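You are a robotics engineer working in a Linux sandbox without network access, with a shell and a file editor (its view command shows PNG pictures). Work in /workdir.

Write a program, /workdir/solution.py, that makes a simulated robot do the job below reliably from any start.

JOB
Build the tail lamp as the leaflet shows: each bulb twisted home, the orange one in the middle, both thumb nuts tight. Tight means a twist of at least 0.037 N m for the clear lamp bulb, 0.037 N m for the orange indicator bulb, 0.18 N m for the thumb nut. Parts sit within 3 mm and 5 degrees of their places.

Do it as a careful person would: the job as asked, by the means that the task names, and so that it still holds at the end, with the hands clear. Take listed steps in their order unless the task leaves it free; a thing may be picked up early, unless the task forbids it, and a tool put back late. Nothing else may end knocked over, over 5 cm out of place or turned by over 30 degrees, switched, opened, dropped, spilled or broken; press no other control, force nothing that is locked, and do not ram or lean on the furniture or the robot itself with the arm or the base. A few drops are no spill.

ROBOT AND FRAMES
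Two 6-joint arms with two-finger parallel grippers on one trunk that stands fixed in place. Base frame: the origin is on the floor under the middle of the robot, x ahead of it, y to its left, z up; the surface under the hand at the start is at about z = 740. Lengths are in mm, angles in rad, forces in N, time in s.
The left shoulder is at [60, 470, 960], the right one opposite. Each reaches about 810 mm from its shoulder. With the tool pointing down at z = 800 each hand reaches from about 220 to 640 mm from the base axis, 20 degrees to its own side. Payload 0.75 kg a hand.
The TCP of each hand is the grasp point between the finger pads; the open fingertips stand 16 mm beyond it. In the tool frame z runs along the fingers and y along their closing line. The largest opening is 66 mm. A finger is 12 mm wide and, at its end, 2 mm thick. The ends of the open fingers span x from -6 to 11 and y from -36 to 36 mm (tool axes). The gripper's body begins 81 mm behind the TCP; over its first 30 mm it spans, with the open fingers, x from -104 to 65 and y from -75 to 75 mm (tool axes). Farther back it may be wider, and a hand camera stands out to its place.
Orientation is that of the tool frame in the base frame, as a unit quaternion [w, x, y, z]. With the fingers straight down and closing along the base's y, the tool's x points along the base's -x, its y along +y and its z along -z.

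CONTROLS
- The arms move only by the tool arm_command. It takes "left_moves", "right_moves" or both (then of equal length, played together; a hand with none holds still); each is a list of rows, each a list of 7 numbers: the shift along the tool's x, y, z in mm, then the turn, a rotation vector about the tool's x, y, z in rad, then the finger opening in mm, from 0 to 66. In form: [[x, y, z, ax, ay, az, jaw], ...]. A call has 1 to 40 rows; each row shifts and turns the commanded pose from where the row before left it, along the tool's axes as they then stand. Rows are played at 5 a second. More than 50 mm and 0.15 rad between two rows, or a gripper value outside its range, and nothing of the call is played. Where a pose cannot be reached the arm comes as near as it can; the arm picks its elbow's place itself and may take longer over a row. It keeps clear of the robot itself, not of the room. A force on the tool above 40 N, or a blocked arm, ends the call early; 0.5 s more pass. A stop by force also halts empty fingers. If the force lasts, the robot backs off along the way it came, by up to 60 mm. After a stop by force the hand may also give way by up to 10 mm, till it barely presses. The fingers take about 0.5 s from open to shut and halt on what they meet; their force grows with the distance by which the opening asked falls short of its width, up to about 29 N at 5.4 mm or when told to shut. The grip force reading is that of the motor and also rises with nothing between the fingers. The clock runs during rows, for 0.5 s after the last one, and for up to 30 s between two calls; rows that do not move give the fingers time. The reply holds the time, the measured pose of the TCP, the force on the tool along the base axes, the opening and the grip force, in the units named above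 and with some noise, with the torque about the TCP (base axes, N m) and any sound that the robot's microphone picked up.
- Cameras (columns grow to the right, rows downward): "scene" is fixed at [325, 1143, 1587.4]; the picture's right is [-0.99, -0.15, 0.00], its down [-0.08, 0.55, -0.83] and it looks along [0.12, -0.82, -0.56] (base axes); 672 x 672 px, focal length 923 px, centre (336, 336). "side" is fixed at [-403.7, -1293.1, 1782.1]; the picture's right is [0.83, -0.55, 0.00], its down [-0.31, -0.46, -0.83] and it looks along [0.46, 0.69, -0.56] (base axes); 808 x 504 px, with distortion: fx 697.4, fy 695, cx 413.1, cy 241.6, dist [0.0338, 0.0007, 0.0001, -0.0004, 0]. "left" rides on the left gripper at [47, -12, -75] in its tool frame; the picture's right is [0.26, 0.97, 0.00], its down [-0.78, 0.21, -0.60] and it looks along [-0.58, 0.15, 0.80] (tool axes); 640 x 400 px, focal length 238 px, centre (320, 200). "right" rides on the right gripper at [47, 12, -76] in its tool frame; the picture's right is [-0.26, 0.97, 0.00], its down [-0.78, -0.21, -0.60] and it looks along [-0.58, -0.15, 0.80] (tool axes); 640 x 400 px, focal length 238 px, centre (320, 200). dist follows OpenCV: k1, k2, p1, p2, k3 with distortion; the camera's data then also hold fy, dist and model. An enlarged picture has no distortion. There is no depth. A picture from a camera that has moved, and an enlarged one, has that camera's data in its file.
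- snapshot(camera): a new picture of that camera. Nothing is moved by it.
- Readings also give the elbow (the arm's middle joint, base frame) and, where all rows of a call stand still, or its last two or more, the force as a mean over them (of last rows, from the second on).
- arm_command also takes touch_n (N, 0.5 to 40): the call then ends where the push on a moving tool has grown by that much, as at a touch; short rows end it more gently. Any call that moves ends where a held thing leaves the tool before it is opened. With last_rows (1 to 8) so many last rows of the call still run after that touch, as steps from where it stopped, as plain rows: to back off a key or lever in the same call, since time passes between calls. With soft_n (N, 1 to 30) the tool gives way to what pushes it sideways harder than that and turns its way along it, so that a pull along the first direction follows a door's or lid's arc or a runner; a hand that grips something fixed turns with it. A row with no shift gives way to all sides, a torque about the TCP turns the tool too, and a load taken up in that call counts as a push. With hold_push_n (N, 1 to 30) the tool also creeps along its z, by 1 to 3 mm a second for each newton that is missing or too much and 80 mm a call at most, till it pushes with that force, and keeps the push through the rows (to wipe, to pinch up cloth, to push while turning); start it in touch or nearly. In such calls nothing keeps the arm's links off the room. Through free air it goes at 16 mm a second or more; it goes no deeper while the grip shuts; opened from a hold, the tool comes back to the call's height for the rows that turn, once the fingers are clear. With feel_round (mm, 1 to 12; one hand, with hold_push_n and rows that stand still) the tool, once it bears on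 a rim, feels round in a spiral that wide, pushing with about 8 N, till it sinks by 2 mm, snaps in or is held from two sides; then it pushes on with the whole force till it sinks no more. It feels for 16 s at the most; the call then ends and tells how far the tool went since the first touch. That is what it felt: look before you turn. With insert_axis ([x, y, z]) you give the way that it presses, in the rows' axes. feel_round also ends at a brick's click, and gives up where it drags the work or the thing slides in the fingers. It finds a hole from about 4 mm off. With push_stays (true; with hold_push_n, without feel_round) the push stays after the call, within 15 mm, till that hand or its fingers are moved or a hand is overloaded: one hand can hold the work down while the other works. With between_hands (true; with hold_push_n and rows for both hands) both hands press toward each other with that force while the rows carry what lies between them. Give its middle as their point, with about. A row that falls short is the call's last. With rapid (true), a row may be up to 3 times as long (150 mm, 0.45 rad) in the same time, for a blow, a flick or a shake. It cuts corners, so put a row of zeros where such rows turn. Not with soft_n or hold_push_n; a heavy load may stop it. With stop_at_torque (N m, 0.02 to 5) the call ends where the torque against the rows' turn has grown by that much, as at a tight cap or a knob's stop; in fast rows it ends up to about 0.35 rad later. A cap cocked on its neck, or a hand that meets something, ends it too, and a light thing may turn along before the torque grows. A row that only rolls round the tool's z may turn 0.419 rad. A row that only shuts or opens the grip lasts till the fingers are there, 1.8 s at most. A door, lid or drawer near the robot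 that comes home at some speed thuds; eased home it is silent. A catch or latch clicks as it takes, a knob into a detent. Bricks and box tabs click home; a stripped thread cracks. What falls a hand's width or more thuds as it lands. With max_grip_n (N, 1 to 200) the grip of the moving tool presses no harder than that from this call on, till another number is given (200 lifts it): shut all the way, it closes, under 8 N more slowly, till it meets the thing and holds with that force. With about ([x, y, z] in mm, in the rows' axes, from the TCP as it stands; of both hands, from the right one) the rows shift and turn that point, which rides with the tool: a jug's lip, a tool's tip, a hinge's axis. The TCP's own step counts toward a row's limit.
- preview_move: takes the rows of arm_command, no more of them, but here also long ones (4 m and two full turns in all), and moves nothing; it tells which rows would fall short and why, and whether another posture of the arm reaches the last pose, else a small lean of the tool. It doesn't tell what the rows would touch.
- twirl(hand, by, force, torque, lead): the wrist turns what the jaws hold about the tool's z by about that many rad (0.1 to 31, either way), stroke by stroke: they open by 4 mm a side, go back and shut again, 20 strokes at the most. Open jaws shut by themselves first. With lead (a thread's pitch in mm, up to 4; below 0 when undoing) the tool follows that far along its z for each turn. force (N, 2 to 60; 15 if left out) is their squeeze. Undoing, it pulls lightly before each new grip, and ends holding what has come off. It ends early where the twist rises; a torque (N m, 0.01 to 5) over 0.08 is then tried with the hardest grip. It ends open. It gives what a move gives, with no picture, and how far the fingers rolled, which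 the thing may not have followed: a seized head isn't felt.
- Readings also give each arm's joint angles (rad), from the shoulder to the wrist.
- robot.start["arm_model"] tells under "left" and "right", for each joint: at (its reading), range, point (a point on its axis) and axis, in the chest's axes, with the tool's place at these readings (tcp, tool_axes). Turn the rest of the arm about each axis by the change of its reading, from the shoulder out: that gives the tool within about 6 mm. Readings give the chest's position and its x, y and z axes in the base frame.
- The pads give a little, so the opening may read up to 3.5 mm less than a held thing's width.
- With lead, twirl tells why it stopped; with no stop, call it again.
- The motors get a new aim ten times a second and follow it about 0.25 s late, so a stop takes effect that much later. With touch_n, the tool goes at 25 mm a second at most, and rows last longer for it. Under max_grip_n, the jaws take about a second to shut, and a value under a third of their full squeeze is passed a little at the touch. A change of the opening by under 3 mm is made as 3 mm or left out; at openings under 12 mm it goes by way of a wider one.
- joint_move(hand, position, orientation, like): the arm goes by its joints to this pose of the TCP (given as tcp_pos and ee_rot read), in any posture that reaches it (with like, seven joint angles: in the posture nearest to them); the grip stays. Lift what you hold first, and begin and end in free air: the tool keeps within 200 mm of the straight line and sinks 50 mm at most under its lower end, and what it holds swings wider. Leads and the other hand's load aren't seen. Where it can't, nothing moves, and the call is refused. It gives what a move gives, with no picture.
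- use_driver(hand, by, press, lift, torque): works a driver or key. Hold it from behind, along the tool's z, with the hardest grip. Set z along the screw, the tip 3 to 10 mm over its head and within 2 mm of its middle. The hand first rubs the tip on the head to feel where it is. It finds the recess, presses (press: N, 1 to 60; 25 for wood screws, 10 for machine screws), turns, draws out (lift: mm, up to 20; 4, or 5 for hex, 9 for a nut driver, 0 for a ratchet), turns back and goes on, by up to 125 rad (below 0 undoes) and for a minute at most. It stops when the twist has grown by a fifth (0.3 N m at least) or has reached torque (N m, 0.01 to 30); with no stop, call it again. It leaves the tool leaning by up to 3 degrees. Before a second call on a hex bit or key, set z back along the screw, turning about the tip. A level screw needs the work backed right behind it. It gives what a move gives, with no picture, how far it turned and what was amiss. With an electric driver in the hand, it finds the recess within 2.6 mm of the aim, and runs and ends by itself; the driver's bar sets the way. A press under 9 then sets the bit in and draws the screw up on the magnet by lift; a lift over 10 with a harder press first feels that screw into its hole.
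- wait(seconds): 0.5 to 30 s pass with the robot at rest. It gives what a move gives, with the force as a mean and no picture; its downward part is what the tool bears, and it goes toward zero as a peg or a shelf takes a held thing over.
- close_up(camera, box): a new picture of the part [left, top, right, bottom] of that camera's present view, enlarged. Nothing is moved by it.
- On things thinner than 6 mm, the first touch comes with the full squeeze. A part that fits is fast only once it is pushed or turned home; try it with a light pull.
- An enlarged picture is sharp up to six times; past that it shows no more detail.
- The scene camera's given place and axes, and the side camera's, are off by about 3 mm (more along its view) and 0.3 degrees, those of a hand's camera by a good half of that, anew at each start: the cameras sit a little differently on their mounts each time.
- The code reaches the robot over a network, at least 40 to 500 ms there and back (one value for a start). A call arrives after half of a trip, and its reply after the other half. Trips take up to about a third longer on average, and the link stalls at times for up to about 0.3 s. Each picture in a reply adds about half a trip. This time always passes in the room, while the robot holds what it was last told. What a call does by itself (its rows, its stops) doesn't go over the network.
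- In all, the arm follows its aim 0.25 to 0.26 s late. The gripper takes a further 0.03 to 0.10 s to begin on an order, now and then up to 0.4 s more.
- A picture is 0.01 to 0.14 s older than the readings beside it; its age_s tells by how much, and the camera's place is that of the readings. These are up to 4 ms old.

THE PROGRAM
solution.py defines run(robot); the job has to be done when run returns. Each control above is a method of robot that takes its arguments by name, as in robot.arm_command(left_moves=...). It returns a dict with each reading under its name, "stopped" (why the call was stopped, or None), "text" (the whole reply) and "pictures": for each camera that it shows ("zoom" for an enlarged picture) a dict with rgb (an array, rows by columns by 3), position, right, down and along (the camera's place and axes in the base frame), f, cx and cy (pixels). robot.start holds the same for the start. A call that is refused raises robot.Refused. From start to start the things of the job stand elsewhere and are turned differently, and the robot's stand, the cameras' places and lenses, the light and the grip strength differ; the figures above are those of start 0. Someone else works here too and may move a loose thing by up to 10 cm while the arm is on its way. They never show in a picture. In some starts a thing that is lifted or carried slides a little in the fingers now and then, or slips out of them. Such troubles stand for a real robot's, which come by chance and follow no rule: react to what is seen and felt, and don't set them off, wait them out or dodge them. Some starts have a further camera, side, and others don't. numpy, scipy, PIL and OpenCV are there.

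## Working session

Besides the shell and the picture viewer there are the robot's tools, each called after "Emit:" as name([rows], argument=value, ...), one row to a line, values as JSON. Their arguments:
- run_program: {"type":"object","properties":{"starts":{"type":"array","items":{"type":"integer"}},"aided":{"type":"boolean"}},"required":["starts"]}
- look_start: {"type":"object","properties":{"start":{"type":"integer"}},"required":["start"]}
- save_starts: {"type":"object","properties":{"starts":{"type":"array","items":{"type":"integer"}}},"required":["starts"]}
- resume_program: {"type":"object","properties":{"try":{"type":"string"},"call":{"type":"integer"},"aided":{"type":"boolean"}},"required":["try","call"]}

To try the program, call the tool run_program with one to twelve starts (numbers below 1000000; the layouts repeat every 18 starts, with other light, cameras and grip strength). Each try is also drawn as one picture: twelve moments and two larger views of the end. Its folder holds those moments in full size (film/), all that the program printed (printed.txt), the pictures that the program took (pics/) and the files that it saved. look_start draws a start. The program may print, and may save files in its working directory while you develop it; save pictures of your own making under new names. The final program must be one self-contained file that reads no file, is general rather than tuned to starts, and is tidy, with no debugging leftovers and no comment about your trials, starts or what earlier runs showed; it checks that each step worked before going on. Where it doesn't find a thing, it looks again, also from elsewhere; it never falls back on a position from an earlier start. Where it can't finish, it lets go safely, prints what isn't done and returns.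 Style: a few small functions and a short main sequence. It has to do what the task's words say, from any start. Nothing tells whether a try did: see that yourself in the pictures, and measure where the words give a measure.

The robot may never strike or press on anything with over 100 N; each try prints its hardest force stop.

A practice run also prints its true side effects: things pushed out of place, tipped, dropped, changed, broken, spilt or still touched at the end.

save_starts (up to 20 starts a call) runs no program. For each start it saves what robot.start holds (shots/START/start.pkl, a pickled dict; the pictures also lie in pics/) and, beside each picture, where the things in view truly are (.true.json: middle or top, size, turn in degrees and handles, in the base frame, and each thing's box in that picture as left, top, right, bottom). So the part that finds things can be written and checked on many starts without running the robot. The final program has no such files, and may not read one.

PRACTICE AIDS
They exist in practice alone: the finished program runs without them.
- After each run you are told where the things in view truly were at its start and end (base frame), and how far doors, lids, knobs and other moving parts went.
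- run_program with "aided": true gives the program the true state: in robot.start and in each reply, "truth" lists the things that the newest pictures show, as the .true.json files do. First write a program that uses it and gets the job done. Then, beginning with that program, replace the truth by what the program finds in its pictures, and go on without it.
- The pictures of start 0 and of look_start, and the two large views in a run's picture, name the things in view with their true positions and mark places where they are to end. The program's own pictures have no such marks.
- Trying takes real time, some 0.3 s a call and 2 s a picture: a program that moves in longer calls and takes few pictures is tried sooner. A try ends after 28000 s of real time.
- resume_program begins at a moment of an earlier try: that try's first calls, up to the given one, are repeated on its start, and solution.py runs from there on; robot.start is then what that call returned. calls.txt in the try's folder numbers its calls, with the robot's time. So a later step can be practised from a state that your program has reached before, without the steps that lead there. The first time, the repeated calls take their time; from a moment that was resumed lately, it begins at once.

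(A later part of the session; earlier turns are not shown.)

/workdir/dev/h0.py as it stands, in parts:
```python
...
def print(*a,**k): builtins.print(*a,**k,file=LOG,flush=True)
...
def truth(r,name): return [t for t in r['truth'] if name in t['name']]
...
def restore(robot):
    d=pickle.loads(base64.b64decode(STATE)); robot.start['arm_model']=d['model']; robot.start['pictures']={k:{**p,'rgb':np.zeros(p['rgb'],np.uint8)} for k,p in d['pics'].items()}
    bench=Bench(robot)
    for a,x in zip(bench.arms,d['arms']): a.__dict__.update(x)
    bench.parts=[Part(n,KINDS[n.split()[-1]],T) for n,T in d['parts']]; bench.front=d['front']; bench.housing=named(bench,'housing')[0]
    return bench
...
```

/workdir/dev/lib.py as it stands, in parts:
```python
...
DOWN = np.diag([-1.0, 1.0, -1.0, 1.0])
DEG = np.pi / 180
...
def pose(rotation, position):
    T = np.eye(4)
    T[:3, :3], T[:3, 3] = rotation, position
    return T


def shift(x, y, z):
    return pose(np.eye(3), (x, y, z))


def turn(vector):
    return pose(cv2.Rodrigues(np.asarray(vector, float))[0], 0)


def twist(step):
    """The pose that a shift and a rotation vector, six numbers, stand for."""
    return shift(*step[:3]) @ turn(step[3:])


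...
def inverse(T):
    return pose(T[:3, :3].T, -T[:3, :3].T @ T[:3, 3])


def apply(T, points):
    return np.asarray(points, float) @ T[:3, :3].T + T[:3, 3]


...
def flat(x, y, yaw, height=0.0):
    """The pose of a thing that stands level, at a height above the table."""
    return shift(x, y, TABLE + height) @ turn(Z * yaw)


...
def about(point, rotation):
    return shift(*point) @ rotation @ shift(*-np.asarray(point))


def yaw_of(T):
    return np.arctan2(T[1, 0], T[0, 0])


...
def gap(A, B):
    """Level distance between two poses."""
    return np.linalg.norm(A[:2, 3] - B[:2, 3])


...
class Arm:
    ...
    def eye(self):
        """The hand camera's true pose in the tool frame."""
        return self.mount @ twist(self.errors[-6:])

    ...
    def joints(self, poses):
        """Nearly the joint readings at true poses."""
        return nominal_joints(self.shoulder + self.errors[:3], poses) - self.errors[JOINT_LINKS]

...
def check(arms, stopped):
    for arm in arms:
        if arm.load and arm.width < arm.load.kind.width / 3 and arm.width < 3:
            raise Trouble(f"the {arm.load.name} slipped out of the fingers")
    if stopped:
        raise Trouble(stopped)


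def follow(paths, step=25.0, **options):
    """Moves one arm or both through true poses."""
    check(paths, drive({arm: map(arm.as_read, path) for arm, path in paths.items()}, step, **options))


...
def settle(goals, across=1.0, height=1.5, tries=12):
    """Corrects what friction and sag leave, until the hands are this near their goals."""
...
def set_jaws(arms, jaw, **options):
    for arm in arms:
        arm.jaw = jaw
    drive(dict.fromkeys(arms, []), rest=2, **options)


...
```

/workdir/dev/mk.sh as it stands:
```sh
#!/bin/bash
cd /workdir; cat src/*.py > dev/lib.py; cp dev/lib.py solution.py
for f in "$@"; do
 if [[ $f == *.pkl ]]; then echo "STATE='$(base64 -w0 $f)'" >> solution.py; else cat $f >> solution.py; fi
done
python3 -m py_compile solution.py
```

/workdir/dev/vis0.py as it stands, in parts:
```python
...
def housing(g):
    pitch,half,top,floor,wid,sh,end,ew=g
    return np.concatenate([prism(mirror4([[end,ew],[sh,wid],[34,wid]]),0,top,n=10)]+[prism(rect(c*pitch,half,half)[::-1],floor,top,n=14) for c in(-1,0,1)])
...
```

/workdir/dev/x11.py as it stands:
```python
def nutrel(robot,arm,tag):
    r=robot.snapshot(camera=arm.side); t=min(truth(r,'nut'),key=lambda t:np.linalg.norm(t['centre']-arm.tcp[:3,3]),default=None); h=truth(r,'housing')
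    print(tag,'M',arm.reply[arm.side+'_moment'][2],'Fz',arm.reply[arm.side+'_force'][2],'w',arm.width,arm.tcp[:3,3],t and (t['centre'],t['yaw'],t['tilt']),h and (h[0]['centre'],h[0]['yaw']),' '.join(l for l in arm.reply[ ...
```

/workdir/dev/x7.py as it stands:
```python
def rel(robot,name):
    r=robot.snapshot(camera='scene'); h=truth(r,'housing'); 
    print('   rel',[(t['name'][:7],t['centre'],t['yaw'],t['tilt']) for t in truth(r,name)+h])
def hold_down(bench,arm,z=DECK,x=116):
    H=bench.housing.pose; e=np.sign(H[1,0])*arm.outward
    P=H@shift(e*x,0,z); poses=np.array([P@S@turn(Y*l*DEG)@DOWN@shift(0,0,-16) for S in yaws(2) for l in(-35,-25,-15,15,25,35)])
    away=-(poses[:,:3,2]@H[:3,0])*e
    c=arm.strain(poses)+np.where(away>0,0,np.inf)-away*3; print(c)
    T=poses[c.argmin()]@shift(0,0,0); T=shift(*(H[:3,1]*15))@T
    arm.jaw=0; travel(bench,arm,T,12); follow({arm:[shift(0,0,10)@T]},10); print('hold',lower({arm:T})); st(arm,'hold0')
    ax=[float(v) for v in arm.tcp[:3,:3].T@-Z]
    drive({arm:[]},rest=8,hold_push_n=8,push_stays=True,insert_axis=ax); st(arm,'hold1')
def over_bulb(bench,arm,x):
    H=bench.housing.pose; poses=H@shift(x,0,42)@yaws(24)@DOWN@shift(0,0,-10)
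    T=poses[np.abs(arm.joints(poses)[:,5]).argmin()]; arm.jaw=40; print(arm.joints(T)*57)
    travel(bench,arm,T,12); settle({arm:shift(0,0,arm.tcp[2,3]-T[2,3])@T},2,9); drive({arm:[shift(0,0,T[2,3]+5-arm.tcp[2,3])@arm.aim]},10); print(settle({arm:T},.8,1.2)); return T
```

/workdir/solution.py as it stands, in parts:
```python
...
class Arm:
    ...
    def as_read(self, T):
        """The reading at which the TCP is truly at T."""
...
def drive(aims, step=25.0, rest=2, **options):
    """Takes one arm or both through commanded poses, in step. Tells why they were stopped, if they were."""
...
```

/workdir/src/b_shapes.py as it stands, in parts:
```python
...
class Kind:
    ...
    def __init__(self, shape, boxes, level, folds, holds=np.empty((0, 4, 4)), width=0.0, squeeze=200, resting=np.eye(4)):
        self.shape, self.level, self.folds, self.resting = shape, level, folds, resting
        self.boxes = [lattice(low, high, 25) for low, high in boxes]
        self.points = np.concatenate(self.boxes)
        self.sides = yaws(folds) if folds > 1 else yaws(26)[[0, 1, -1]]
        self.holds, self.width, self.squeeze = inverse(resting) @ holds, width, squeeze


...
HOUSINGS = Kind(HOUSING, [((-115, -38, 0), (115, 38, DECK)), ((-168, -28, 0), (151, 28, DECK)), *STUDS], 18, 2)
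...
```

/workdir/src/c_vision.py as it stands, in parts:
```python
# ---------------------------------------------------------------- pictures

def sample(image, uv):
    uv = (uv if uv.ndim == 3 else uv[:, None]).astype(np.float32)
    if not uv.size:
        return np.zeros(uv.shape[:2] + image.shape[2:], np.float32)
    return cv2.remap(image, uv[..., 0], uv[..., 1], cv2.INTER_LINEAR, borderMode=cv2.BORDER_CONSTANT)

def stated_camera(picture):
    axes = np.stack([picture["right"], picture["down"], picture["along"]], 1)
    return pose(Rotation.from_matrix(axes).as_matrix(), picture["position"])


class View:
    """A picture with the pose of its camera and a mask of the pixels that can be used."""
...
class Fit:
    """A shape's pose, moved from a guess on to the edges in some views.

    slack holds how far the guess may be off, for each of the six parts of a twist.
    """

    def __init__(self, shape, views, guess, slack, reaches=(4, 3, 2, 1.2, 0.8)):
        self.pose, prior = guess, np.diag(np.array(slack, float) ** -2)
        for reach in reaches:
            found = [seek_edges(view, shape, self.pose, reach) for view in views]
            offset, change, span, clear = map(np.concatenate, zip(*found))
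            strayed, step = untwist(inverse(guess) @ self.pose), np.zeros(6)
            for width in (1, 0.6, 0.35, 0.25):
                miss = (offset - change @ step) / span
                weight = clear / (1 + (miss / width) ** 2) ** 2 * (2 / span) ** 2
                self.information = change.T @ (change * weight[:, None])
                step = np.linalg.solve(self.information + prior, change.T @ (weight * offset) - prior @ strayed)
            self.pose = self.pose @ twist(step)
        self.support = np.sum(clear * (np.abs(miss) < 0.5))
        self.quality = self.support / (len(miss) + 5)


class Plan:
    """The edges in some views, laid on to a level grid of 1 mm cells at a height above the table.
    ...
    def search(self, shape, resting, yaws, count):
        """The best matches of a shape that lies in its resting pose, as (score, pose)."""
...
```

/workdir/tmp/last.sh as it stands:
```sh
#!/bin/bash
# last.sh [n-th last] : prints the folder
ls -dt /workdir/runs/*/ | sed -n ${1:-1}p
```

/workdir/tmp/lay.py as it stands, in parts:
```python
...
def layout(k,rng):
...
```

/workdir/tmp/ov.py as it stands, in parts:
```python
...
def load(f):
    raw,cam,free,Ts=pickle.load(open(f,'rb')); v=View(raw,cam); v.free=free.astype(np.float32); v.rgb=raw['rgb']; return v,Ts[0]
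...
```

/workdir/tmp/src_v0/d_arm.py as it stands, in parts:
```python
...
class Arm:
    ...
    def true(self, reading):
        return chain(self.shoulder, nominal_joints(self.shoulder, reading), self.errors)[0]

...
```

```bash
cd /workdir && d=$(tmp/last.sh); cat $d/log.txt; grep wait $d/calls.txt | tail -1
```

```text
inspect thumb nut 0.97 0.94186044 [-1.2  1.  -0. ]
 plan right 0.0 [41.  45.  90.   1.6 43.5 -3.9] lean 0.0 None
 hover 0.9084232 [-0.3 -0.1 -0.1 -0.   0.  -0.3]
 at True [-0.2 -0.1  1.1 -0.  -0.  -0. ]
 grip 591.6 [ 381.5 -184.1  759. ] F [4.5, 3.7, 0.0] M [0.01, 0.07, 0.05] w 26.1 18.3 | 
 lift 593.3 [ 380.6 -185.1  793.8] F [5.3, 5.4, -5.6] M [0.04, -0.13, 0.14] w 26.1 18.8 | 
 inhand 0.9074074 [-0.2 -0.1 -1.1  0.9 -0.4  0. ]
stud 0.9019608 [0.3 0.5 0.  0.  0.  0. ]
 inhand 0.89285713 [-0.1 -0.  -0.1  0.   0.6  0. ]
True
over M -0.07 Fz 2.5 w 26.1 [ 342.5 -104.7  807.9] ([340.0, -106.0, 797.0], -48.0, 1) ([363.0, 19.0, 763.0], 80.0) 
down M -0.08 Fz 2.6 w 26.1 [ 342.9 -104.2  807.4] ([341.0, -105.0, 797.0], -47.0, 1) ([363.0, 19.0, 763.0], 80.0) 
down M -0.11 Fz 2.9 w 26.1 [ 342.7 -104.2  806.1] ([341.0, -105.0, 795.0], -47.0, 1) ([363.0, 19.0, 763.0], 80.0) 
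down M -0.07 Fz 3.2 w 26.1 [ 342.1 -105.1  804.7] ([340.0, -106.0, 794.0], -47.0, 1) ([363.0, 19.0, 763.0], 80.0) 
down M -0.1 Fz 3.4 w 26.1 [ 341.6 -105.3  802.8] ([339.0, -106.0, 792.0], -47.0, 1) ([363.0, 19.0, 763.0], 80.0) 
down M 0.15 Fz 2.9 w 26.1 [ 342.5 -104.4  799.9] ([340.0, -105.0, 789.0], -47.0, 0) ([363.0, 19.0, 763.0], 80.0) 
down M 0.08 Fz 2.2 w 26.1 [ 341.9 -104.8  798.6] ([340.0, -106.0, 788.0], -48.0, 0) ([363.0, 19.0, 763.0], 80.0) 
down M -0.06 Fz 1.5 w 26.1 [ 341.9 -104.7  798.5] ([340.0, -106.0, 788.0], -47.0, 0) ([363.0, 19.0, 763.0], 80.0) 
 inhand 0.89285713 [ 0.  -0.   0.1 -0.  -0.1  0. ]
DUMP nut 613.1
turn M 0.09 Fz 1.3 w 26.1 [ 341.4 -105.2  797.1] ([340.0, -105.0, 786.0], -75.0, 0) ([363.0, 19.0, 763.0], 80.0) 
turn M 0.2 Fz -1.4 w 26.1 [ 340.9 -105.6  797. ] ([340.0, -106.0, 786.0], -104.0, 0) ([363.0, 19.0, 763.0], 80.0) 
turn M 0.12 Fz 1.7 w 26.1 [ 340.3 -105.5  796.8] ([339.0, -106.0, 786.0], -133.0, 0) ([363.0, 19.0, 763.0], 79.0) 
turn M 0.25 Fz -2.9 w 26.1 [ 339.5 -105.7  796.7] ([339.0, -106.0, 786.0], -160.0, 0) ([362.0, 19.0, 763.0], 79.0) 
turn M 0.2 Fz -1.5 w 26.1 [ 339.5 -105.7  796.7] ([339.0, -106.0, 786.0], -160.0, 0) ([362.0, 19.0, 763.0], 79.0) 
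turn M 0.17 Fz -2.5 w 26.1 [ 339.2 -105.8  796.7] ([339.0, -106.0, 786.0], -161.0, 0) ([362.0, 19.0, 763.0], 79.0) 
open M 0.19 Fz 0.2 w 39.9 [ 337.8 -106.6  796.6] ([339.0, -106.0, 786.0], -161.0, 0) ([362.0, 19.0, 763.0], 79.0) 
twirl 686.2 M 0.07 Fz 3.3 w 35.0 [ 344.3 -106.8  785.1] ([338.0, -106.0, 786.0], -163.0, 0) ([362.0, 19.0, 763.0], 79.0) fingers rolled: 0.0 strokes: 1 stopped: the grip shut on nothing
twirl 688.6 M 0.1 Fz 1.9 w 34.6 [ 344.3 -106.6  785.1] ([338.0, -106.0, 786.0], -163.0, 0) ([362.0, 19.0, 763.0], 79.0) fingers rolled: 0.0 strokes: 0 stopped: the jaws are shut, and hold nothing
twirl 690.9 M 0.25 Fz 2.0 w 34.6 [ 344.3 -106.5  785.1] ([338.0, -106.0, 786.0], -163.0, 0) ([362.0, 19.0, 763.0], 79.0) fingers rolled: 0.0 strokes: 0 stopped: the jaws are shut, and hold nothing
369 613.1 s wait
```

```bash
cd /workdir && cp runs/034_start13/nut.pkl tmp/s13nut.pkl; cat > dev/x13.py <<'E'
def run(robot):
    bench=restore(robot); arm=bench.arms[1]; c=apply(arm.tcp,[2,0,0]); set_jaws([arm],40); nutrel(robot,arm,'open')
    def at(q6,z):
        T=flat(c[0],c[1],0,z+12)@DOWN@shift(0,0,-8); return T@turn(Z*(q6-arm.joints(T)[5]))
    z=38
    for k in range(7):
        follow({arm:[at(q,z) for q in np.linspace(arm.joints(arm.tcp)[5],-2.7,12)]}); settle({arm:at(-2.7,z)},.8,1.2)
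        set_jaws([arm],0,max_grip_n=8); nutrel(robot,arm,'grip')
        for q in (-.9,.9,2.7):
            follow({arm:[at(q,z)]}); nutrel(robot,arm,'  turn')
        z=truth(robot.snapshot(camera='right'),'nut'); z=max(t['centre'][2] for t in z)-748
        set_jaws([arm],40)
E
dev/mk.sh tmp/s13nut.pkl dev/h0.py dev/x4.py dev/x11.py dev/x13.py
```

```text
(no output)
```

Emit:
resume_program(try="034_start13", call=369, aided=true)

```text
start 13: the program ran to its end; ended at 828 s after 113 calls; force stops 0; side effects: none; picture: runs/035_start13/film.png
truly, at the start (base frame, mm): lamp housing middle [365.0, 19.0, 763.0], turned 80.0 degrees; red lens middle [236.0, 176.0, 762.0], turned 76.0 degrees; orange lens middle [326.0, 375.0, 762.0], turned -172.0 degrees; clear lens middle [356.0, 253.0, 762.0], turned -4.0 degrees; lamp bezel middle [490.0, -13.0, 744.0], turned -89.0 degrees; clear lamp bulb middle [252.0, -68.0, 751.0], turned 131.0 degrees; orange indicator bulb middle [223.0, -365.0, 751.0], turned -130.0 degrees; clear lamp bulb middle [432.0, -346.0, 751.0], turned -86.0 degrees; thumb nut middle [413.0, -256.0, 748.0], turned 156.0 degrees; thumb nut middle [381.0, -186.0, 748.0], turned 6.0 degrees; bulb block middle [350.0, -340.0, 748.0], turned -90.0 degrees; leaflet middle [724.0, 47.0, 873.0], turned -81.0 degrees
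truly, at the end (base frame, mm): lamp housing middle [364.0, 19.0, 763.0], turned 80.0 degrees; red lens middle [353.0, -40.0, 778.0], turned 170.0 degrees; orange lens middle [365.0, 27.0, 778.0], turned -100.0 degrees; clear lens middle [377.0, 94.0, 778.0], turned -100.0 degrees; lamp bezel middle [365.0, 27.0, 766.0], turned -100.0 degrees; clear lamp bulb middle [377.0, 95.0, 771.0], turned -113.0 degrees; thumb nut middle [413.0, -256.0, 748.0], turned 156.0 degrees; thumb nut middle [341.0, -105.0, 779.0], turned -18.0 degrees; bulb block middle [350.0, -340.0, 748.0], turned -90.0 degrees; leaflet middle [724.0, 47.0, 873.0], turned -81.0 degrees
```

```bash
cd /workdir && d=$(tmp/last.sh); cat $d/log.txt
```

```text
open M -0.07 Fz 0.4 w 39.9 [ 341.9 -104.5  798.4] ([340.0, -105.0, 786.0], -47.0, 0) ([363.0, 19.0, 763.0], 80.0) 
grip M 0.0 Fz 0.1 w 26.4 [ 339.4 -105.1  798.8] ([340.0, -105.0, 786.0], -47.0, 0) ([363.0, 19.0, 763.0], 80.0) 
  turn M 0.11 Fz 3.9 w 26.4 [ 339.8 -104.   798.3] ([339.0, -107.0, 786.0], -149.0, 0) ([362.0, 18.0, 763.0], 80.0) 
  turn M 0.11 Fz 1.5 w 26.4 [ 342.  -105.4  798.1] ([339.0, -107.0, 786.0], 107.0, 0) ([362.0, 18.0, 763.0], 80.0) 
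  turn M 0.12 Fz 3.4 w 26.4 [ 340.8 -106.2  797.8] ([340.0, -106.0, 785.0], 5.0, 0) ([363.0, 19.0, 763.0], 80.0) 
grip M -0.09 Fz -0.2 w 27.4 [ 340.7 -104.9  797.3] ([340.0, -106.0, 785.0], 5.0, 0) ([363.0, 19.0, 763.0], 80.0) 
  turn M 0.12 Fz 2.6 w 27.4 [ 341.2 -104.5  796.9] ([340.0, -106.0, 785.0], -97.0, 0) ([363.0, 19.0, 763.0], 80.0) 
  turn M 0.12 Fz 0.8 w 27.4 [ 341.5 -104.5  796.6] ([340.0, -106.0, 785.0], 160.0, 0) ([363.0, 19.0, 763.0], 80.0) 
  turn M 0.15 Fz 4.2 w 27.4 [ 341.2 -104.7  796.2] ([340.0, -105.0, 784.0], 57.0, 0) ([363.0, 19.0, 763.0], 80.0) 
grip M -0.05 Fz 2.7 w 26.4 [ 341.  -104.4  797.2] ([340.0, -105.0, 784.0], 58.0, 0) ([363.0, 19.0, 763.0], 80.0) 
  turn M 0.12 Fz 4.7 w 26.4 [ 341.2 -104.2  796.8] ([340.0, -105.0, 784.0], -43.0, 0) ([363.0, 19.0, 763.0], 80.0) 
  turn M 0.13 Fz 5.5 w 26.4 [ 341.5 -104.2  796.4] ([340.0, -105.0, 784.0], -145.0, 0) ([363.0, 19.0, 763.0], 80.0) 
  turn M 0.1 Fz 5.1 w 26.4 [ 341.5 -104.3  796. ] ([340.0, -105.0, 783.0], 112.0, 0) ([363.0, 19.0, 763.0], 80.0) 
grip M -0.06 Fz 1.1 w 27.7 [ 340.6 -104.4  794.9] ([340.0, -105.0, 783.0], 112.0, 0) ([363.0, 19.0, 763.0], 80.0) 
  turn M 0.15 Fz 4.8 w 27.7 [ 340.5 -103.7  794.5] ([340.0, -105.0, 783.0], 10.0, 0) ([363.0, 19.0, 763.0], 80.0) 
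  turn M 0.06 Fz 2.6 w 27.7 [ 340.9 -104.1  794.2] ([340.0, -105.0, 783.0], -94.0, 0) ([363.0, 19.0, 763.0], 80.0) 
  turn M 0.1 Fz 3.6 w 27.7 [ 340.6 -104.3  793.8] ([340.0, -105.0, 782.0], 163.0, 0) ([363.0, 19.0, 763.0], 80.0) 
grip M -0.2 Fz 0.1 w 27.1 [ 340.6 -104.   794.8] ([340.0, -105.0, 782.0], 164.0, 0) ([363.0, 19.0, 763.0], 80.0) 
  turn M 0.12 Fz 4.4 w 26.4 [ 340.7 -105.   794.6] ([340.0, -105.0, 782.0], 67.0, 0) ([363.0, 19.0, 763.0], 80.0) 
  turn M 0.22 Fz 5.7 w 26.4 [ 340.9 -103.9  794.1] ([340.0, -105.0, 782.0], -34.0, 0) ([363.0, 19.0, 763.0], 80.0) 
  turn M 0.09 Fz 3.9 w 26.4 [ 341.1 -103.7  793.8] ([340.0, -105.0, 781.0], -137.0, 0) ([363.0, 19.0, 763.0], 80.0) 
grip M -0.01 Fz 0.1 w 27.7 [ 338.5 -104.9  793.6] ([340.0, -105.0, 781.0], -137.0, 0) ([363.0, 20.0, 763.0], 80.0) 
  turn M 0.13 Fz 2.8 w 27.7 [ 339.8 -102.5  793.1] ([340.0, -106.0, 781.0], 121.0, 0) ([363.0, 19.0, 763.0], 80.0) 
  turn M 0.12 Fz 2.2 w 27.7 [ 343.4 -104.8  793.1] ([339.0, -106.0, 780.0], 22.0, 0) ([362.0, 19.0, 763.0], 79.0) 
  turn M 0.06 Fz 1.0 w 26.7 [ 341.1 -104.6  792.3] ([341.0, -104.0, 780.0], -69.0, 0) ([363.0, 20.0, 763.0], 80.0) 
grip M 0.1 Fz -0.1 w 27.4 [ 338.7 -105.   792.4] ([341.0, -104.0, 780.0], -69.0, 0) ([363.0, 20.0, 763.0], 80.0) 
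  turn M 0.1 Fz 2.4 w 27.4 [ 340.4 -102.9  792.4] ([340.0, -107.0, 780.0], -171.0, 0) ([363.0, 18.0, 763.0], 80.0) 
  turn M 0.07 Fz 2.2 w 27.4 [ 343.5 -105.8  791.9] ([340.0, -107.0, 779.0], 86.0, 0) ([363.0, 18.0, 763.0], 79.0) 
  turn M 0.13 Fz 4.9 w 27.4 [ 341.5 -106.6  791.1] ([341.0, -105.0, 779.0], -18.0, 0) ([364.0, 19.0, 763.0], 80.0) 
```

```bash
cd /workdir; cat > tmp/r4.py <<'E'
from lay import *
rng=np.random.default_rng(0)
for k in range(18):
    b=layout(k,rng); H=b.housing.pose; sg=np.sign(H[1,0])
    D=np.array([[np.linalg.norm(apply(H,[sg*x,0,0])[:2]-a.shoulder[:2]) for a in b.arms] for x in(135,68,0,-68,-135)])
    print(k,H[:2,3],round(yaw_of(H)/DEG),' '.join('LR'[d.argmin()]+f'{d.min():.0f}' for d in D))
print(b.arms[0].shoulder,b.robot.start['arm_model']['left']['range'])
E
cd tmp; python3 r4.py; tail -1 ../runs/035_start13/calls.txt
```

```text
0 [505.  -5.] -87 L555 L601 R644 R599 R560
1 [491.  80.] -81 L484 L531 L582 L636 R615
2 [400. 100.] -90 L414 L455 L503 L555 R552
3 [245. 127.] -85 L271 L329 L390 L453 R502
4 [418.  20.] 93 L471 L520 L574 R556 R509
5 [353. 117.] -92 L369 L411 L459 L512 R535
6 [450.  50.] -90 L483 L526 L573 R597 R548
7 [319. -54.] 76 L489 L534 R490 R426 R364
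8 [404.  29.] -87 L456 L506 L560 R554 R506
9 [406.  98.] -95 L430 L466 L508 L556 R547
10 [407.   4.] -96 L491 L533 L581 R529 R475
11 [458. -49.] -93 L558 L604 R579 R529 R484
12 [411.  58.] 116 L412 L476 L542 R602 R578
13 [366.  27.] 80 L452 L492 L538 R522 R462
14 [429. 116.] -90 L429 L466 L511 L560 R583
15 [362.  30.] 72 L464 L495 L533 R518 R454
16 [297. -24.] 116 L413 L480 R505 R468 R439
17 [346. 160.] 76 L365 L389 L422 L462 L508
[ 60. 470. 960.] [[-3.05433, 3.05433], [-1.81514, 1.22173], [0.0, 0.0], [0.03491, 3.10669], [-3.05433, 3.05433], [-1.8326, 2.19911], [-3.05433, 3.05433]]
482 827.9 s arm_command
```

```bash
cd /workdir; cat > dev/x13.py <<'E'
def run(robot):
    bench=restore(robot); L,arm=bench.arms; arm.aim=arm.reading; arm.trail=arm.lag=np.zeros(6); arm.jaw=40; c=[341.3,-104.7]
    def at(q6,z):
        T=flat(c[0],c[1],0,z+12)@DOWN@shift(0,0,-8); return T@turn(Z*(q6-arm.joints(T)[5]))
    def go(q,z=31,**o): return drive({arm:[arm.as_read(at(x,z)) for x in np.linspace(arm.joints(arm.tcp)[5],q,8)]},**o)
    for tq in (.08,.08,.12,.12,.2,.2):
        go(-2.7); s=go(2.7,stop_at_torque=tq); print(tq,s,arm.joints(arm.tcp)[5])
    go(-2.7); settle({arm:at(-2.7,31)},.8,1.2); set_jaws([arm],0,max_grip_n=20)
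    for i in range(3):
        s=go(2.7,stop_at_torque=.12); nutrel(robot,arm,f'free lamp {arm.joints(arm.tcp)[5]:.2f}')
        if not s: break
    set_jaws([arm],40); go(0)
E
dev/mk.sh tmp/s13nut.pkl dev/h0.py dev/x4.py dev/x11.py dev/x13.py; sed -i 's/s=go(2.7,stop_at_torque=.12)/s=go(-2.7+1.8*(i+1) if i<1 else arm.joints(arm.tcp)[5]+.4,stop_at_torque=.12)/; s/for i in range(3):\(\s*\)$/for i in range(9):/; s/        if not s: break/        if truth(robot.snapshot(camera="scene"),"housing")[0]["yaw"]<70: break/' solution.py; tail -8 solution.py
```

```text
    def go(q,z=31,**o): return drive({arm:[arm.as_read(at(x,z)) for x in np.linspace(arm.joints(arm.tcp)[5],q,8)]},**o)
    for tq in (.08,.08,.12,.12,.2,.2):
        go(-2.7); s=go(2.7,stop_at_torque=tq); print(tq,s,arm.joints(arm.tcp)[5])
    go(-2.7); settle({arm:at(-2.7,31)},.8,1.2); set_jaws([arm],0,max_grip_n=20)
    for i in range(9):
        s=go(-2.7+1.8*(i+1) if i<1 else arm.joints(arm.tcp)[5]+.4,stop_at_torque=.12); nutrel(robot,arm,f'free lamp {arm.joints(arm.tcp)[5]:.2f}')
        if truth(robot.snapshot(camera="scene"),"housing")[0]["yaw"]<70: break
    set_jaws([arm],40); go(0)
```

Emit:
resume_program(try="035_start13", call=482, aided=true)

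```text
start 13: the program ran to its end; ended at 1043 s after 59 calls; force stops 0; side effects: none; picture: runs/036_start13/film.png
truly, at the start (base frame, mm): lamp housing middle [365.0, 19.0, 763.0], turned 80.0 degrees; red lens middle [236.0, 176.0, 762.0], turned 76.0 degrees; orange lens middle [326.0, 375.0, 762.0], turned -172.0 degrees; clear lens middle [356.0, 253.0, 762.0], turned -4.0 degrees; lamp bezel middle [490.0, -13.0, 744.0], turned -89.0 degrees; clear lamp bulb middle [252.0, -68.0, 751.0], turned 131.0 degrees; orange indicator bulb middle [223.0, -365.0, 751.0], turned -130.0 degrees; clear lamp bulb middle [432.0, -346.0, 751.0], turned -86.0 degrees; thumb nut middle [413.0, -256.0, 748.0], turned 156.0 degrees; thumb nut middle [381.0, -186.0, 748.0], turned 6.0 degrees; bulb block middle [350.0, -340.0, 748.0], turned -90.0 degrees; leaflet middle [724.0, 47.0, 873.0], turned -81.0 degrees
truly, at the end (base frame, mm): lamp housing middle [380.0, 46.0, 763.0], turned 84.0 degrees; red lens middle [374.0, -13.0, 778.0], turned 174.0 degrees; orange lens middle [381.0, 54.0, 778.0], turned -96.0 degrees; clear lens middle [388.0, 122.0, 778.0], turned -96.0 degrees; lamp bezel middle [381.0, 54.0, 766.0], turned -96.0 degrees; clear lamp bulb middle [388.0, 122.0, 771.0], turned -109.0 degrees; thumb nut middle [413.0, -256.0, 748.0], turned 156.0 degrees; thumb nut middle [367.0, -80.0, 779.0], turned -54.0 degrees; bulb block middle [350.0, -340.0, 748.0], turned -90.0 degrees; leaflet middle [724.0, 47.0, 873.0], turned -81.0 degrees
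```

```bash
cd /workdir && d=$(tmp/last.sh); cat $d/log.txt
```

```text
0.08 None 2.707786755489936
0.08 None 2.7043255843747693
0.12 None 2.705503013898879
0.12 None 2.7073451124720442
0.2 None 2.7028356852236715
0.2 None 2.693476534410832
free lamp -0.91 M 0.24 Fz 4.1 w 22.4 [ 341.8 -110.2  789.8] ([339.0, -101.0, 779.0], -59.0, 0) ([363.0, 23.0, 763.0], 79.0) 
free lamp -0.57 M -0.04 Fz -1.1 w 0.0 [ 342.  -108.8  789.4] ([343.0, -90.0, 779.0], -59.0, 0) ([367.0, 34.0, 763.0], 79.0) stopped in row 8 (right hand): the held thing left the tool; the commanded pose is now the measured one
free lamp -0.18 M 0.2 Fz 0.9 w 0.0 [ 340.  -108.9  789. ] ([343.0, -90.0, 779.0], -59.0, 0) ([367.0, 35.0, 763.0], 79.0) 
free lamp 0.21 M 0.16 Fz 4.6 w 0.0 [ 337.7 -108.4  789.1] ([344.0, -89.0, 779.0], -59.0, 0) ([367.0, 35.0, 763.0], 79.0) 
free lamp 0.59 M 0.21 Fz 2.5 w 0.0 [ 336.5 -107.2  789.2] ([345.0, -89.0, 779.0], -59.0, 0) ([368.0, 36.0, 763.0], 80.0) 
free lamp 0.98 M 0.06 Fz 0.3 w 0.0 [ 336.2 -106.   789.2] ([345.0, -88.0, 779.0], -59.0, 0) ([368.0, 36.0, 763.0], 80.0) 
free lamp 1.36 M 0.08 Fz -0.5 w 0.0 [ 338.3 -105.6  789.5] ([345.0, -88.0, 779.0], -59.0, 0) ([368.0, 36.0, 763.0], 80.0) 
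free lamp 1.74 M 0.23 Fz 3.7 w 0.0 [ 336.6 -105.7  789.9] ([346.0, -88.0, 779.0], -58.0, 0) ([368.0, 36.0, 763.0], 80.0) 
free lamp 2.13 M 0.1 Fz 2.5 w 0.0 [ 334.  -105.   790.3] ([347.0, -88.0, 779.0], -58.0, 0) ([369.0, 36.0, 763.0], 80.0) 
```

```bash
cd /workdir; cat > dev/x13.py <<'E'
def run(robot):
    bench=restore(robot); L,arm=bench.arms; arm.aim=arm.reading; arm.trail=arm.lag=np.zeros(6); arm.jaw=40; c=[341.3,-104.7]
    def at(q6,z):
        T=flat(c[0],c[1],0,z+12)@DOWN@shift(-2,0,-8); return T@about([2,0,0],turn(Z*(q6-arm.joints(T)[5])))
    def go(q,z=31,**o): return drive({arm:[arm.as_read(at(x,z)) for x in np.linspace(arm.joints(arm.tcp)[5],q,4)]},**o)
    go(0); hold_down(bench,L,60,60)
    for F,a,tq in [(4,.3,0),(4,.3,0),(4,.3,0),(8,.3,0),(12,.3,0),(16,.3,0),(20,.3,0),(25,.3,0),(200,.3,0),(200,.3,0),(200,.3,.08),(200,.3,.15),(200,.3,.25),(8,-.3,0),(12,-.3,0),(16,-.3,0),(20,-.3,0),(200,-.3,0),(200,.3,0),(200,.3,0)]:
        settle({arm:at(0,31)},.8,1.2); set_jaws([arm],0,max_grip_n=F); w=arm.width
        go(a,rest=4,**({'stop_at_torque':tq} if tq else {})); nutrel(robot,arm,f'{F} {a} {tq} q6 {arm.joints(arm.tcp)[5]:.2f} trail {arm.trail[5]*1000:.0f} w {w} g {arm.reply["right_grip_force"]}')
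        set_jaws([arm],40); go(0)
E
dev/mk.sh tmp/s13nut.pkl dev/h0.py dev/x4.py dev/x7.py dev/x11.py dev/x13.py
```

```text
(no output)
```

Emit:
resume_program(try="035_start13", call=482, aided=true)

```text
start 13: the program ran to its end; ended at 1023 s after 134 calls; force stops 0; side effects: lamp lens2 is still touched; picture: runs/037_start13/film.png
truly, at the start (base frame, mm): lamp housing middle [365.0, 19.0, 763.0], turned 80.0 degrees; red lens middle [236.0, 176.0, 762.0], turned 76.0 degrees; orange lens middle [326.0, 375.0, 762.0], turned -172.0 degrees; clear lens middle [356.0, 253.0, 762.0], turned -4.0 degrees; lamp bezel middle [490.0, -13.0, 744.0], turned -89.0 degrees; clear lamp bulb middle [252.0, -68.0, 751.0], turned 131.0 degrees; orange indicator bulb middle [223.0, -365.0, 751.0], turned -130.0 degrees; clear lamp bulb middle [432.0, -346.0, 751.0], turned -86.0 degrees; thumb nut middle [413.0, -256.0, 748.0], turned 156.0 degrees; thumb nut middle [381.0, -186.0, 748.0], turned 6.0 degrees; bulb block middle [350.0, -340.0, 748.0], turned -90.0 degrees; leaflet middle [724.0, 47.0, 873.0], turned -81.0 degrees
truly, at the end (base frame, mm): lamp housing middle [364.0, 19.0, 763.0], turned 79.0 degrees; red lens middle [354.0, -40.0, 778.0], turned 169.0 degrees; orange lens middle [366.0, 26.0, 778.0], turned -101.0 degrees; clear lens middle [379.0, 93.0, 778.0], turned -101.0 degrees; lamp bezel middle [366.0, 26.0, 766.0], turned -101.0 degrees; clear lamp bulb middle [379.0, 94.0, 771.0], turned -113.0 degrees; thumb nut middle [413.0, -256.0, 748.0], turned 156.0 degrees; thumb nut middle [341.0, -106.0, 779.0], turned -68.0 degrees; bulb block middle [350.0, -340.0, 748.0], turned -90.0 degrees; leaflet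 middle [724.0, 47.0, 873.0], turned -81.0 degrees
```

```bash
cd /workdir && d=$(tmp/last.sh); cat $d/log.txt | cut -c1-230
```

```text
[ inf  inf  inf -0.4 -0.9 -1.3 -1.3 -0.9 -0.5  inf  inf  inf]
hold 10.918558998399362
hold0 844.3 [365.2  97.  823.8] F [3.2, -3.8, -0.7] M [-0.08, -0.13, 0.01] w 0.0 25.9 | 
hold1 846.5 [367.4  96.  814.4] F [-2.6, 4.2, 12.5] M [0.08, 0.13, -0.12] w 0.0 25.6 | 
4 0.3 0 q6 0.30 trail -3 w 26.7 g 3.7 M 0.15 Fz -0.1 w 26.7 [ 343.2 -103.8  790.4] ([341.0, -105.0, 779.0], -35.0, 0) ([364.0, 19.0, 763.0], 80.0) 
4 0.3 0 q6 0.31 trail -4 w 27.7 g 3.1 M 0.14 Fz -0.7 w 27.1 [ 343.2 -103.6  790.2] ([341.0, -105.0, 779.0], -43.0, 0) ([364.0, 19.0, 763.0], 80.0) 
4 0.3 0 q6 0.31 trail -5 w 27.7 g 2.7 M 0.12 Fz -0.6 w 27.4 [ 343.5 -103.7  790.1] ([341.0, -105.0, 779.0], -44.0, 0) ([364.0, 19.0, 763.0], 80.0) 
8 0.3 0 q6 0.31 trail -4 w 27.4 g 5.8 M 0.09 Fz 0.7 w 27.1 [ 342.4 -104.2  790.1] ([341.0, -105.0, 779.0], -46.0, 0) ([364.0, 19.0, 763.0], 80.0) 
12 0.3 0 q6 0.30 trail -1 w 27.4 g 9.6 M 0.04 Fz 0.0 w 27.1 [ 343. -104.  790.] ([341.0, -105.0, 779.0], -48.0, 0) ([364.0, 19.0, 763.0], 80.0) 
16 0.3 0 q6 0.29 trail 10 w 27.1 g 16.3 M 0.3 Fz 1.1 w 27.1 [ 343.  -104.1  790.3] ([341.0, -106.0, 779.0], -52.0, 0) ([364.0, 19.0, 763.0], 80.0) 
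20 0.3 0 q6 0.30 trail 5 w 26.7 g 20.8 M 0.25 Fz 0.5 w 27.1 [ 342.5 -104.2  789.9] ([341.0, -106.0, 779.0], -55.0, 0) ([364.0, 19.0, 763.0], 80.0) 
25 0.3 0 q6 0.29 trail 16 w 26.1 g 25.2 M 0.49 Fz 2.6 w 26.7 [ 341.2 -105.2  790.1] ([341.0, -106.0, 779.0], -61.0, 0) ([364.0, 19.0, 763.0], 80.0) 
200 0.3 0 q6 0.29 trail 12 w 26.1 g 33.2 M 0.5 Fz 1.7 w 26.4 [ 341.3 -105.1  790.2] ([341.0, -106.0, 779.0], -64.0, 0) ([364.0, 19.0, 763.0], 79.0) 
200 0.3 0 q6 0.29 trail 16 w 26.4 g 32.8 M 0.66 Fz 3.6 w 26.1 [ 342.2 -104.3  791.2] ([341.0, -106.0, 779.0], -66.0, 0) ([364.0, 19.0, 763.0], 79.0) 
200 0.3 0.08 q6 0.18 trail 0 w 26.7 g 32.6 M -0.36 Fz 0.8 w 25.7 [ 342.9 -103.9  790.7] ([341.0, -106.0, 779.0], -66.0, 0) ([364.0, 19.0, 763.0], 79.0) stopped in row 4 (right hand): the torque grew by the amount asked; the comman
200 0.3 0.15 q6 0.26 trail 38 w 26.7 g 33.5 M 0.63 Fz 3.4 w 26.1 [ 342.4 -104.3  791.1] ([341.0, -106.0, 779.0], -67.0, 0) ([364.0, 19.0, 763.0], 79.0) 
200 0.3 0.25 q6 0.27 trail 34 w 26.7 g 32.8 M 0.57 Fz 1.2 w 26.1 [ 342.5 -104.4  791.2] ([341.0, -106.0, 779.0], -67.0, 0) ([364.0, 19.0, 763.0], 79.0) 
8 -0.3 0 q6 -0.30 trail 2 w 27.4 g 6.2 M -0.13 Fz -0.4 w 27.4 [ 342.1 -104.3  791.3] ([341.0, -106.0, 779.0], -67.0, 0) ([364.0, 19.0, 763.0], 79.0) 
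12 -0.3 0 q6 -0.31 trail 11 w 27.4 g 9.3 M -0.12 Fz -0.8 w 27.1 [ 342.7 -103.1  791.3] ([341.0, -106.0, 779.0], -67.0, 0) ([364.0, 19.0, 763.0], 79.0) 
16 -0.3 0 q6 -0.30 trail 8 w 27.1 g 15.4 M -0.19 Fz 0.3 w 27.1 [ 342.6 -103.1  791.4] ([341.0, -106.0, 779.0], -67.0, 0) ([364.0, 19.0, 763.0], 79.0) 
20 -0.3 0 q6 -0.31 trail 11 w 27.1 g 18.7 M -0.12 Fz 0.2 w 26.7 [ 342.4 -103.6  791.1] ([341.0, -106.0, 779.0], -67.0, 0) ([364.0, 19.0, 763.0], 79.0) 
200 -0.3 0 q6 -0.30 trail 8 w 26.7 g 33.2 M -0.27 Fz -0.5 w 26.7 [ 342.4 -103.4  791.2] ([341.0, -106.0, 779.0], -67.0, 0) ([364.0, 19.0, 763.0], 79.0) 
200 0.3 0 q6 0.27 trail 37 w 26.7 g 32.9 M 0.68 Fz 2.1 w 26.1 [ 342.3 -104.4  791.4] ([341.0, -106.0, 779.0], -67.0, 0) ([364.0, 19.0, 763.0], 79.0) 
200 0.3 0 q6 0.27 trail 35 w 26.7 g 33.3 M 0.59 Fz 1.3 w 26.1 [ 342.2 -104.6  791.3] ([341.0, -106.0, 779.0], -68.0, 0) ([364.0, 19.0, 763.0], 79.0) 
```

```bash
cd /workdir
df -h . | tail -1; du -sh runs; cat > tmp/r5.py <<'E'
from lay import *
rng=np.random.default_rng(0); names=set()
for k in range(18):
    b=layout(k,rng); L=None
    for f in glob.glob(f'/workdir/shots/{k}/pics/*.true.json'):
        d=json.load(open(f)); d=d if isinstance(d,list) else d.get('things',d)
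        for t in d:
            names.add(t['name'])
            if t['name']=='leaflet': L=t
    P=np.concatenate([apply(p.pose,p.kind.points) for p in b.parts])
    print(k,len(b.parts),L and (L['centre'],L['size'],L['yaw']),P.min(0)[:2],P.max(0)[:2],round(b.housing.pose[0,3]))
print(names)
E
cd tmp; python3 r5.py
```

```text
/dev/vda        252G  3.3G   78G   4% /
1.1G	runs
0 11 None [ 337. -513.] [707. 427.] 505
1 11 None [ 274. -320.] [697. 461.] 491
2 11 None [ 241. -382.] [594. 464.] 400
3 11 None [ 197. -423.] [546. 471.] 245
4 11 None [ 246. -438.] [595. 365.] 418
5 11 ([714.0, 129.0, 873.0], [420.0, 193.0, 265.0], -89.0) [ 179. -284.] [583. 494.] 353
6 11 None [ 274. -420.] [625. 414.] 450
7 11 ([752.0, -32.0, 873.0], [420.0, 193.0, 265.0], -100.0) [ 200. -550.] [611. 355.] 319
8 11 None [ 230. -320.] [592. 401.] 404
9 11 None [ 238. -440.] [619. 473.] 406
10 11 None [ 236. -425.] [589. 491.] 407
11 11 None [ 286. -420.] [684. 389.] 458
12 11 None [ 299. -412.] [627. 458.] 411
13 11 ([724.0, 47.0, 873.0], [420.0, 193.0, 265.0], -81.0) [ 197. -420.] [530. 411.] 366
14 11 None [ 288. -279.] [681. 412.] 429
15 11 ([702.0, -12.0, 873.0], [420.0, 193.0, 265.0], -91.0) [ 238. -423.] [602. 430.] 362
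16 11 None [ 206. -556.] [555. 295.] 297
17 11 ([743.0, 113.0, 873.0], [420.0, 193.0, 265.0], -86.0) [ 193. -270.] [574. 528.] 346
{'lamp housing', 'red lens', 'clear lamp bulb', 'leaflet', 'bulb block', 'orange indicator bulb', 'clear lens', 'orange lens', 'thumb nut', 'lamp bezel'}
```

```bash
cd /workdir && python3 - <<'E'
s=open('src/c_vision.py').read()
s=s.replace('''    slack holds how far the guess may be off, for each of the six parts of a twist.
    """

    def __init__(self, shape, views, guess, slack, reaches=(4, 3, 2, 1.2, 0.8)):
        self.pose, prior = guess, np.diag(np.array(slack, float) ** -2)
        for reach in reaches:
''','''    slack holds how far the guess may be off, along and about each axis of the frame.
    """

    def __init__(self, shape, views, guess, slack=LEVEL, reach=4, frame=np.eye(4)):
        axes = np.kron(np.eye(2), (inverse(frame) @ guess)[:3, :3])
        self.pose, prior = guess, axes.T @ np.diag(np.array(slack, float) ** -2) @ axes
        for reach in [r for r in (8, 6, 4, 3, 2, 1.2, 0.8) if r <= reach]:
''')
s=s.replace('''pictures

def sample''','''pictures

LEVEL = (3, 3, 0.3, 0.003, 0.003, 0.1)
LOOSE = (20, 20, 20, 0.1, 0.1, 0.1)


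def sample''')
s=s.rstrip('\n')+'''


def candidates(kind, views, low, high, count, slack=LEVEL, reach=4):
    """Places within a level box where a kind of part may lie, as (score, fit), the likeliest first."""
    matches = Plan(views, low, high, kind.level).search(kind.shape, kind.resting, kind.turns, count)
    fits = [Fit(kind.shape, views, T, slack, reach) for _, T in matches]
    return sorted(((score * fit.quality, fit) for (score, _), fit in zip(matches, fits)), key=lambda found: -found[0])


'''
open('src/c_vision.py','w').write(s)
s=open('src/b_shapes.py').read()
s=s.replace('''        self.sides = yaws''','''        self.radius = np.linalg.norm(apply(resting, self.points)[:, :2], axis=1).max()
        self.turns = np.arange(0, 2 * np.pi / folds, 4.5 / self.radius)
        self.sides = yaws''')
open('src/b_shapes.py','w').write(s)
E
dev/mk.sh; cat > tmp/r6.py <<'E'
from lay import *
rng=np.random.default_rng(0)
for k in range(18):
    b=layout(k,rng); p=b.robot.start['pictures']['scene']; v=View(p,stated_camera(p)); t=time.time()
    c=candidates(HOUSINGS,[v],(120,-400),(720,400),4,LOOSE,8)
    print(k,[(round(s,2),round(float(f.quality),2),round(gap(f.pose,b.housing.pose))) for s,f in c],round(time.time()-t,1))
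E
cd tmp; python3 r6.py
```

```text
0 [(np.float32(0.78), 0.94, 5), (np.float32(0.54), 0.69, 162), (np.float32(0.43), 0.67, 153), (np.float32(0.39), 0.61, 62)] 2.1
1 [(np.float32(0.81), 0.95, 4), (np.float32(0.51), 0.67, 212), (np.float32(0.42), 0.66, 8), (np.float32(0.41), 0.6, 65)] 1.2
2 [(np.float32(0.84), 0.98, 4), (np.float32(0.44), 0.64, 149), (np.float32(0.39), 0.64, 64), (np.float32(0.38), 0.62, 71)] 1.7
3 [(np.float32(0.84), 0.97, 6), (np.float32(0.5), 0.65, 315), (np.float32(0.43), 0.69, 311), (np.float32(0.39), 0.6, 72)] 1.3
4 [(np.float32(0.84), 0.97, 10), (np.float32(0.44), 0.65, 125), (np.float32(0.41), 0.64, 66), (np.float32(0.39), 0.65, 70)] 1.8
5 [(np.float32(0.87), 0.98, 9), (np.float32(0.5), 0.66, 117), (np.float32(0.4), 0.64, 76), (np.float32(0.37), 0.61, 59)] 1.6
6 [(np.float32(0.85), 0.97, 1), (np.float32(0.45), 0.65, 216), (np.float32(0.43), 0.64, 68), (np.float32(0.38), 0.65, 68)] 1.2
7 [(np.float32(0.84), 0.97, 5), (np.float32(0.44), 0.64, 180), (np.float32(0.4), 0.59, 71), (np.float32(0.37), 0.62, 65)] 1.1
8 [(np.float32(0.65), 0.88, 9), (np.float32(0.4), 0.65, 146), (np.float32(0.39), 0.57, 146), (np.float32(0.33), 0.55, 64)] 1.5
9 [(np.float32(0.83), 0.96, 5), (np.float32(0.49), 0.68, 172), (np.float32(0.39), 0.64, 69), (np.float32(0.34), 0.59, 66)] 1.2
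10 [(np.float32(0.86), 0.98, 6), (np.float32(0.48), 0.69, 256), (np.float32(0.41), 0.6, 71), (np.float32(0.38), 0.6, 63)] 1.8
11 [(np.float32(0.75), 0.91, 2), (np.float32(0.47), 0.63, 190), (np.float32(0.45), 0.67, 137), (np.float32(0.41), 0.64, 64)] 1.8
12 [(np.float32(0.65), 0.87, 6), (np.float32(0.5), 0.69, 219), (np.float32(0.39), 0.68, 219), (np.float32(0.34), 0.59, 65)] 1.3
13 [(np.float32(0.3), 0.62, 2), (np.float32(0.29), 0.6, 71), (np.float32(0.18), 0.46, 137), (np.float32(0.16), 0.44, 291)] 1.8
14 [(np.float32(0.77), 0.91, 8), (np.float32(0.51), 0.66, 195), (np.float32(0.39), 0.63, 57), (np.float32(0.37), 0.58, 76)] 1.6
15 [(np.float32(0.79), 0.92, 4), (np.float32(0.51), 0.65, 166), (np.float32(0.42), 0.6, 65), (np.float32(0.4), 0.64, 9)] 1.2
16 [(np.float32(0.25), 0.54, 9), (np.float32(0.18), 0.42, 68), (np.float32(0.15), 0.38, 137), (np.float32(0.12), 0.36, 118)] 1.8
17 [(np.float32(0.85), 0.96, 8), (np.float32(0.4), 0.61, 229), (np.float32(0.39), 0.57, 61), (np.float32(0.37), 0.59, 75)] 1.7
```

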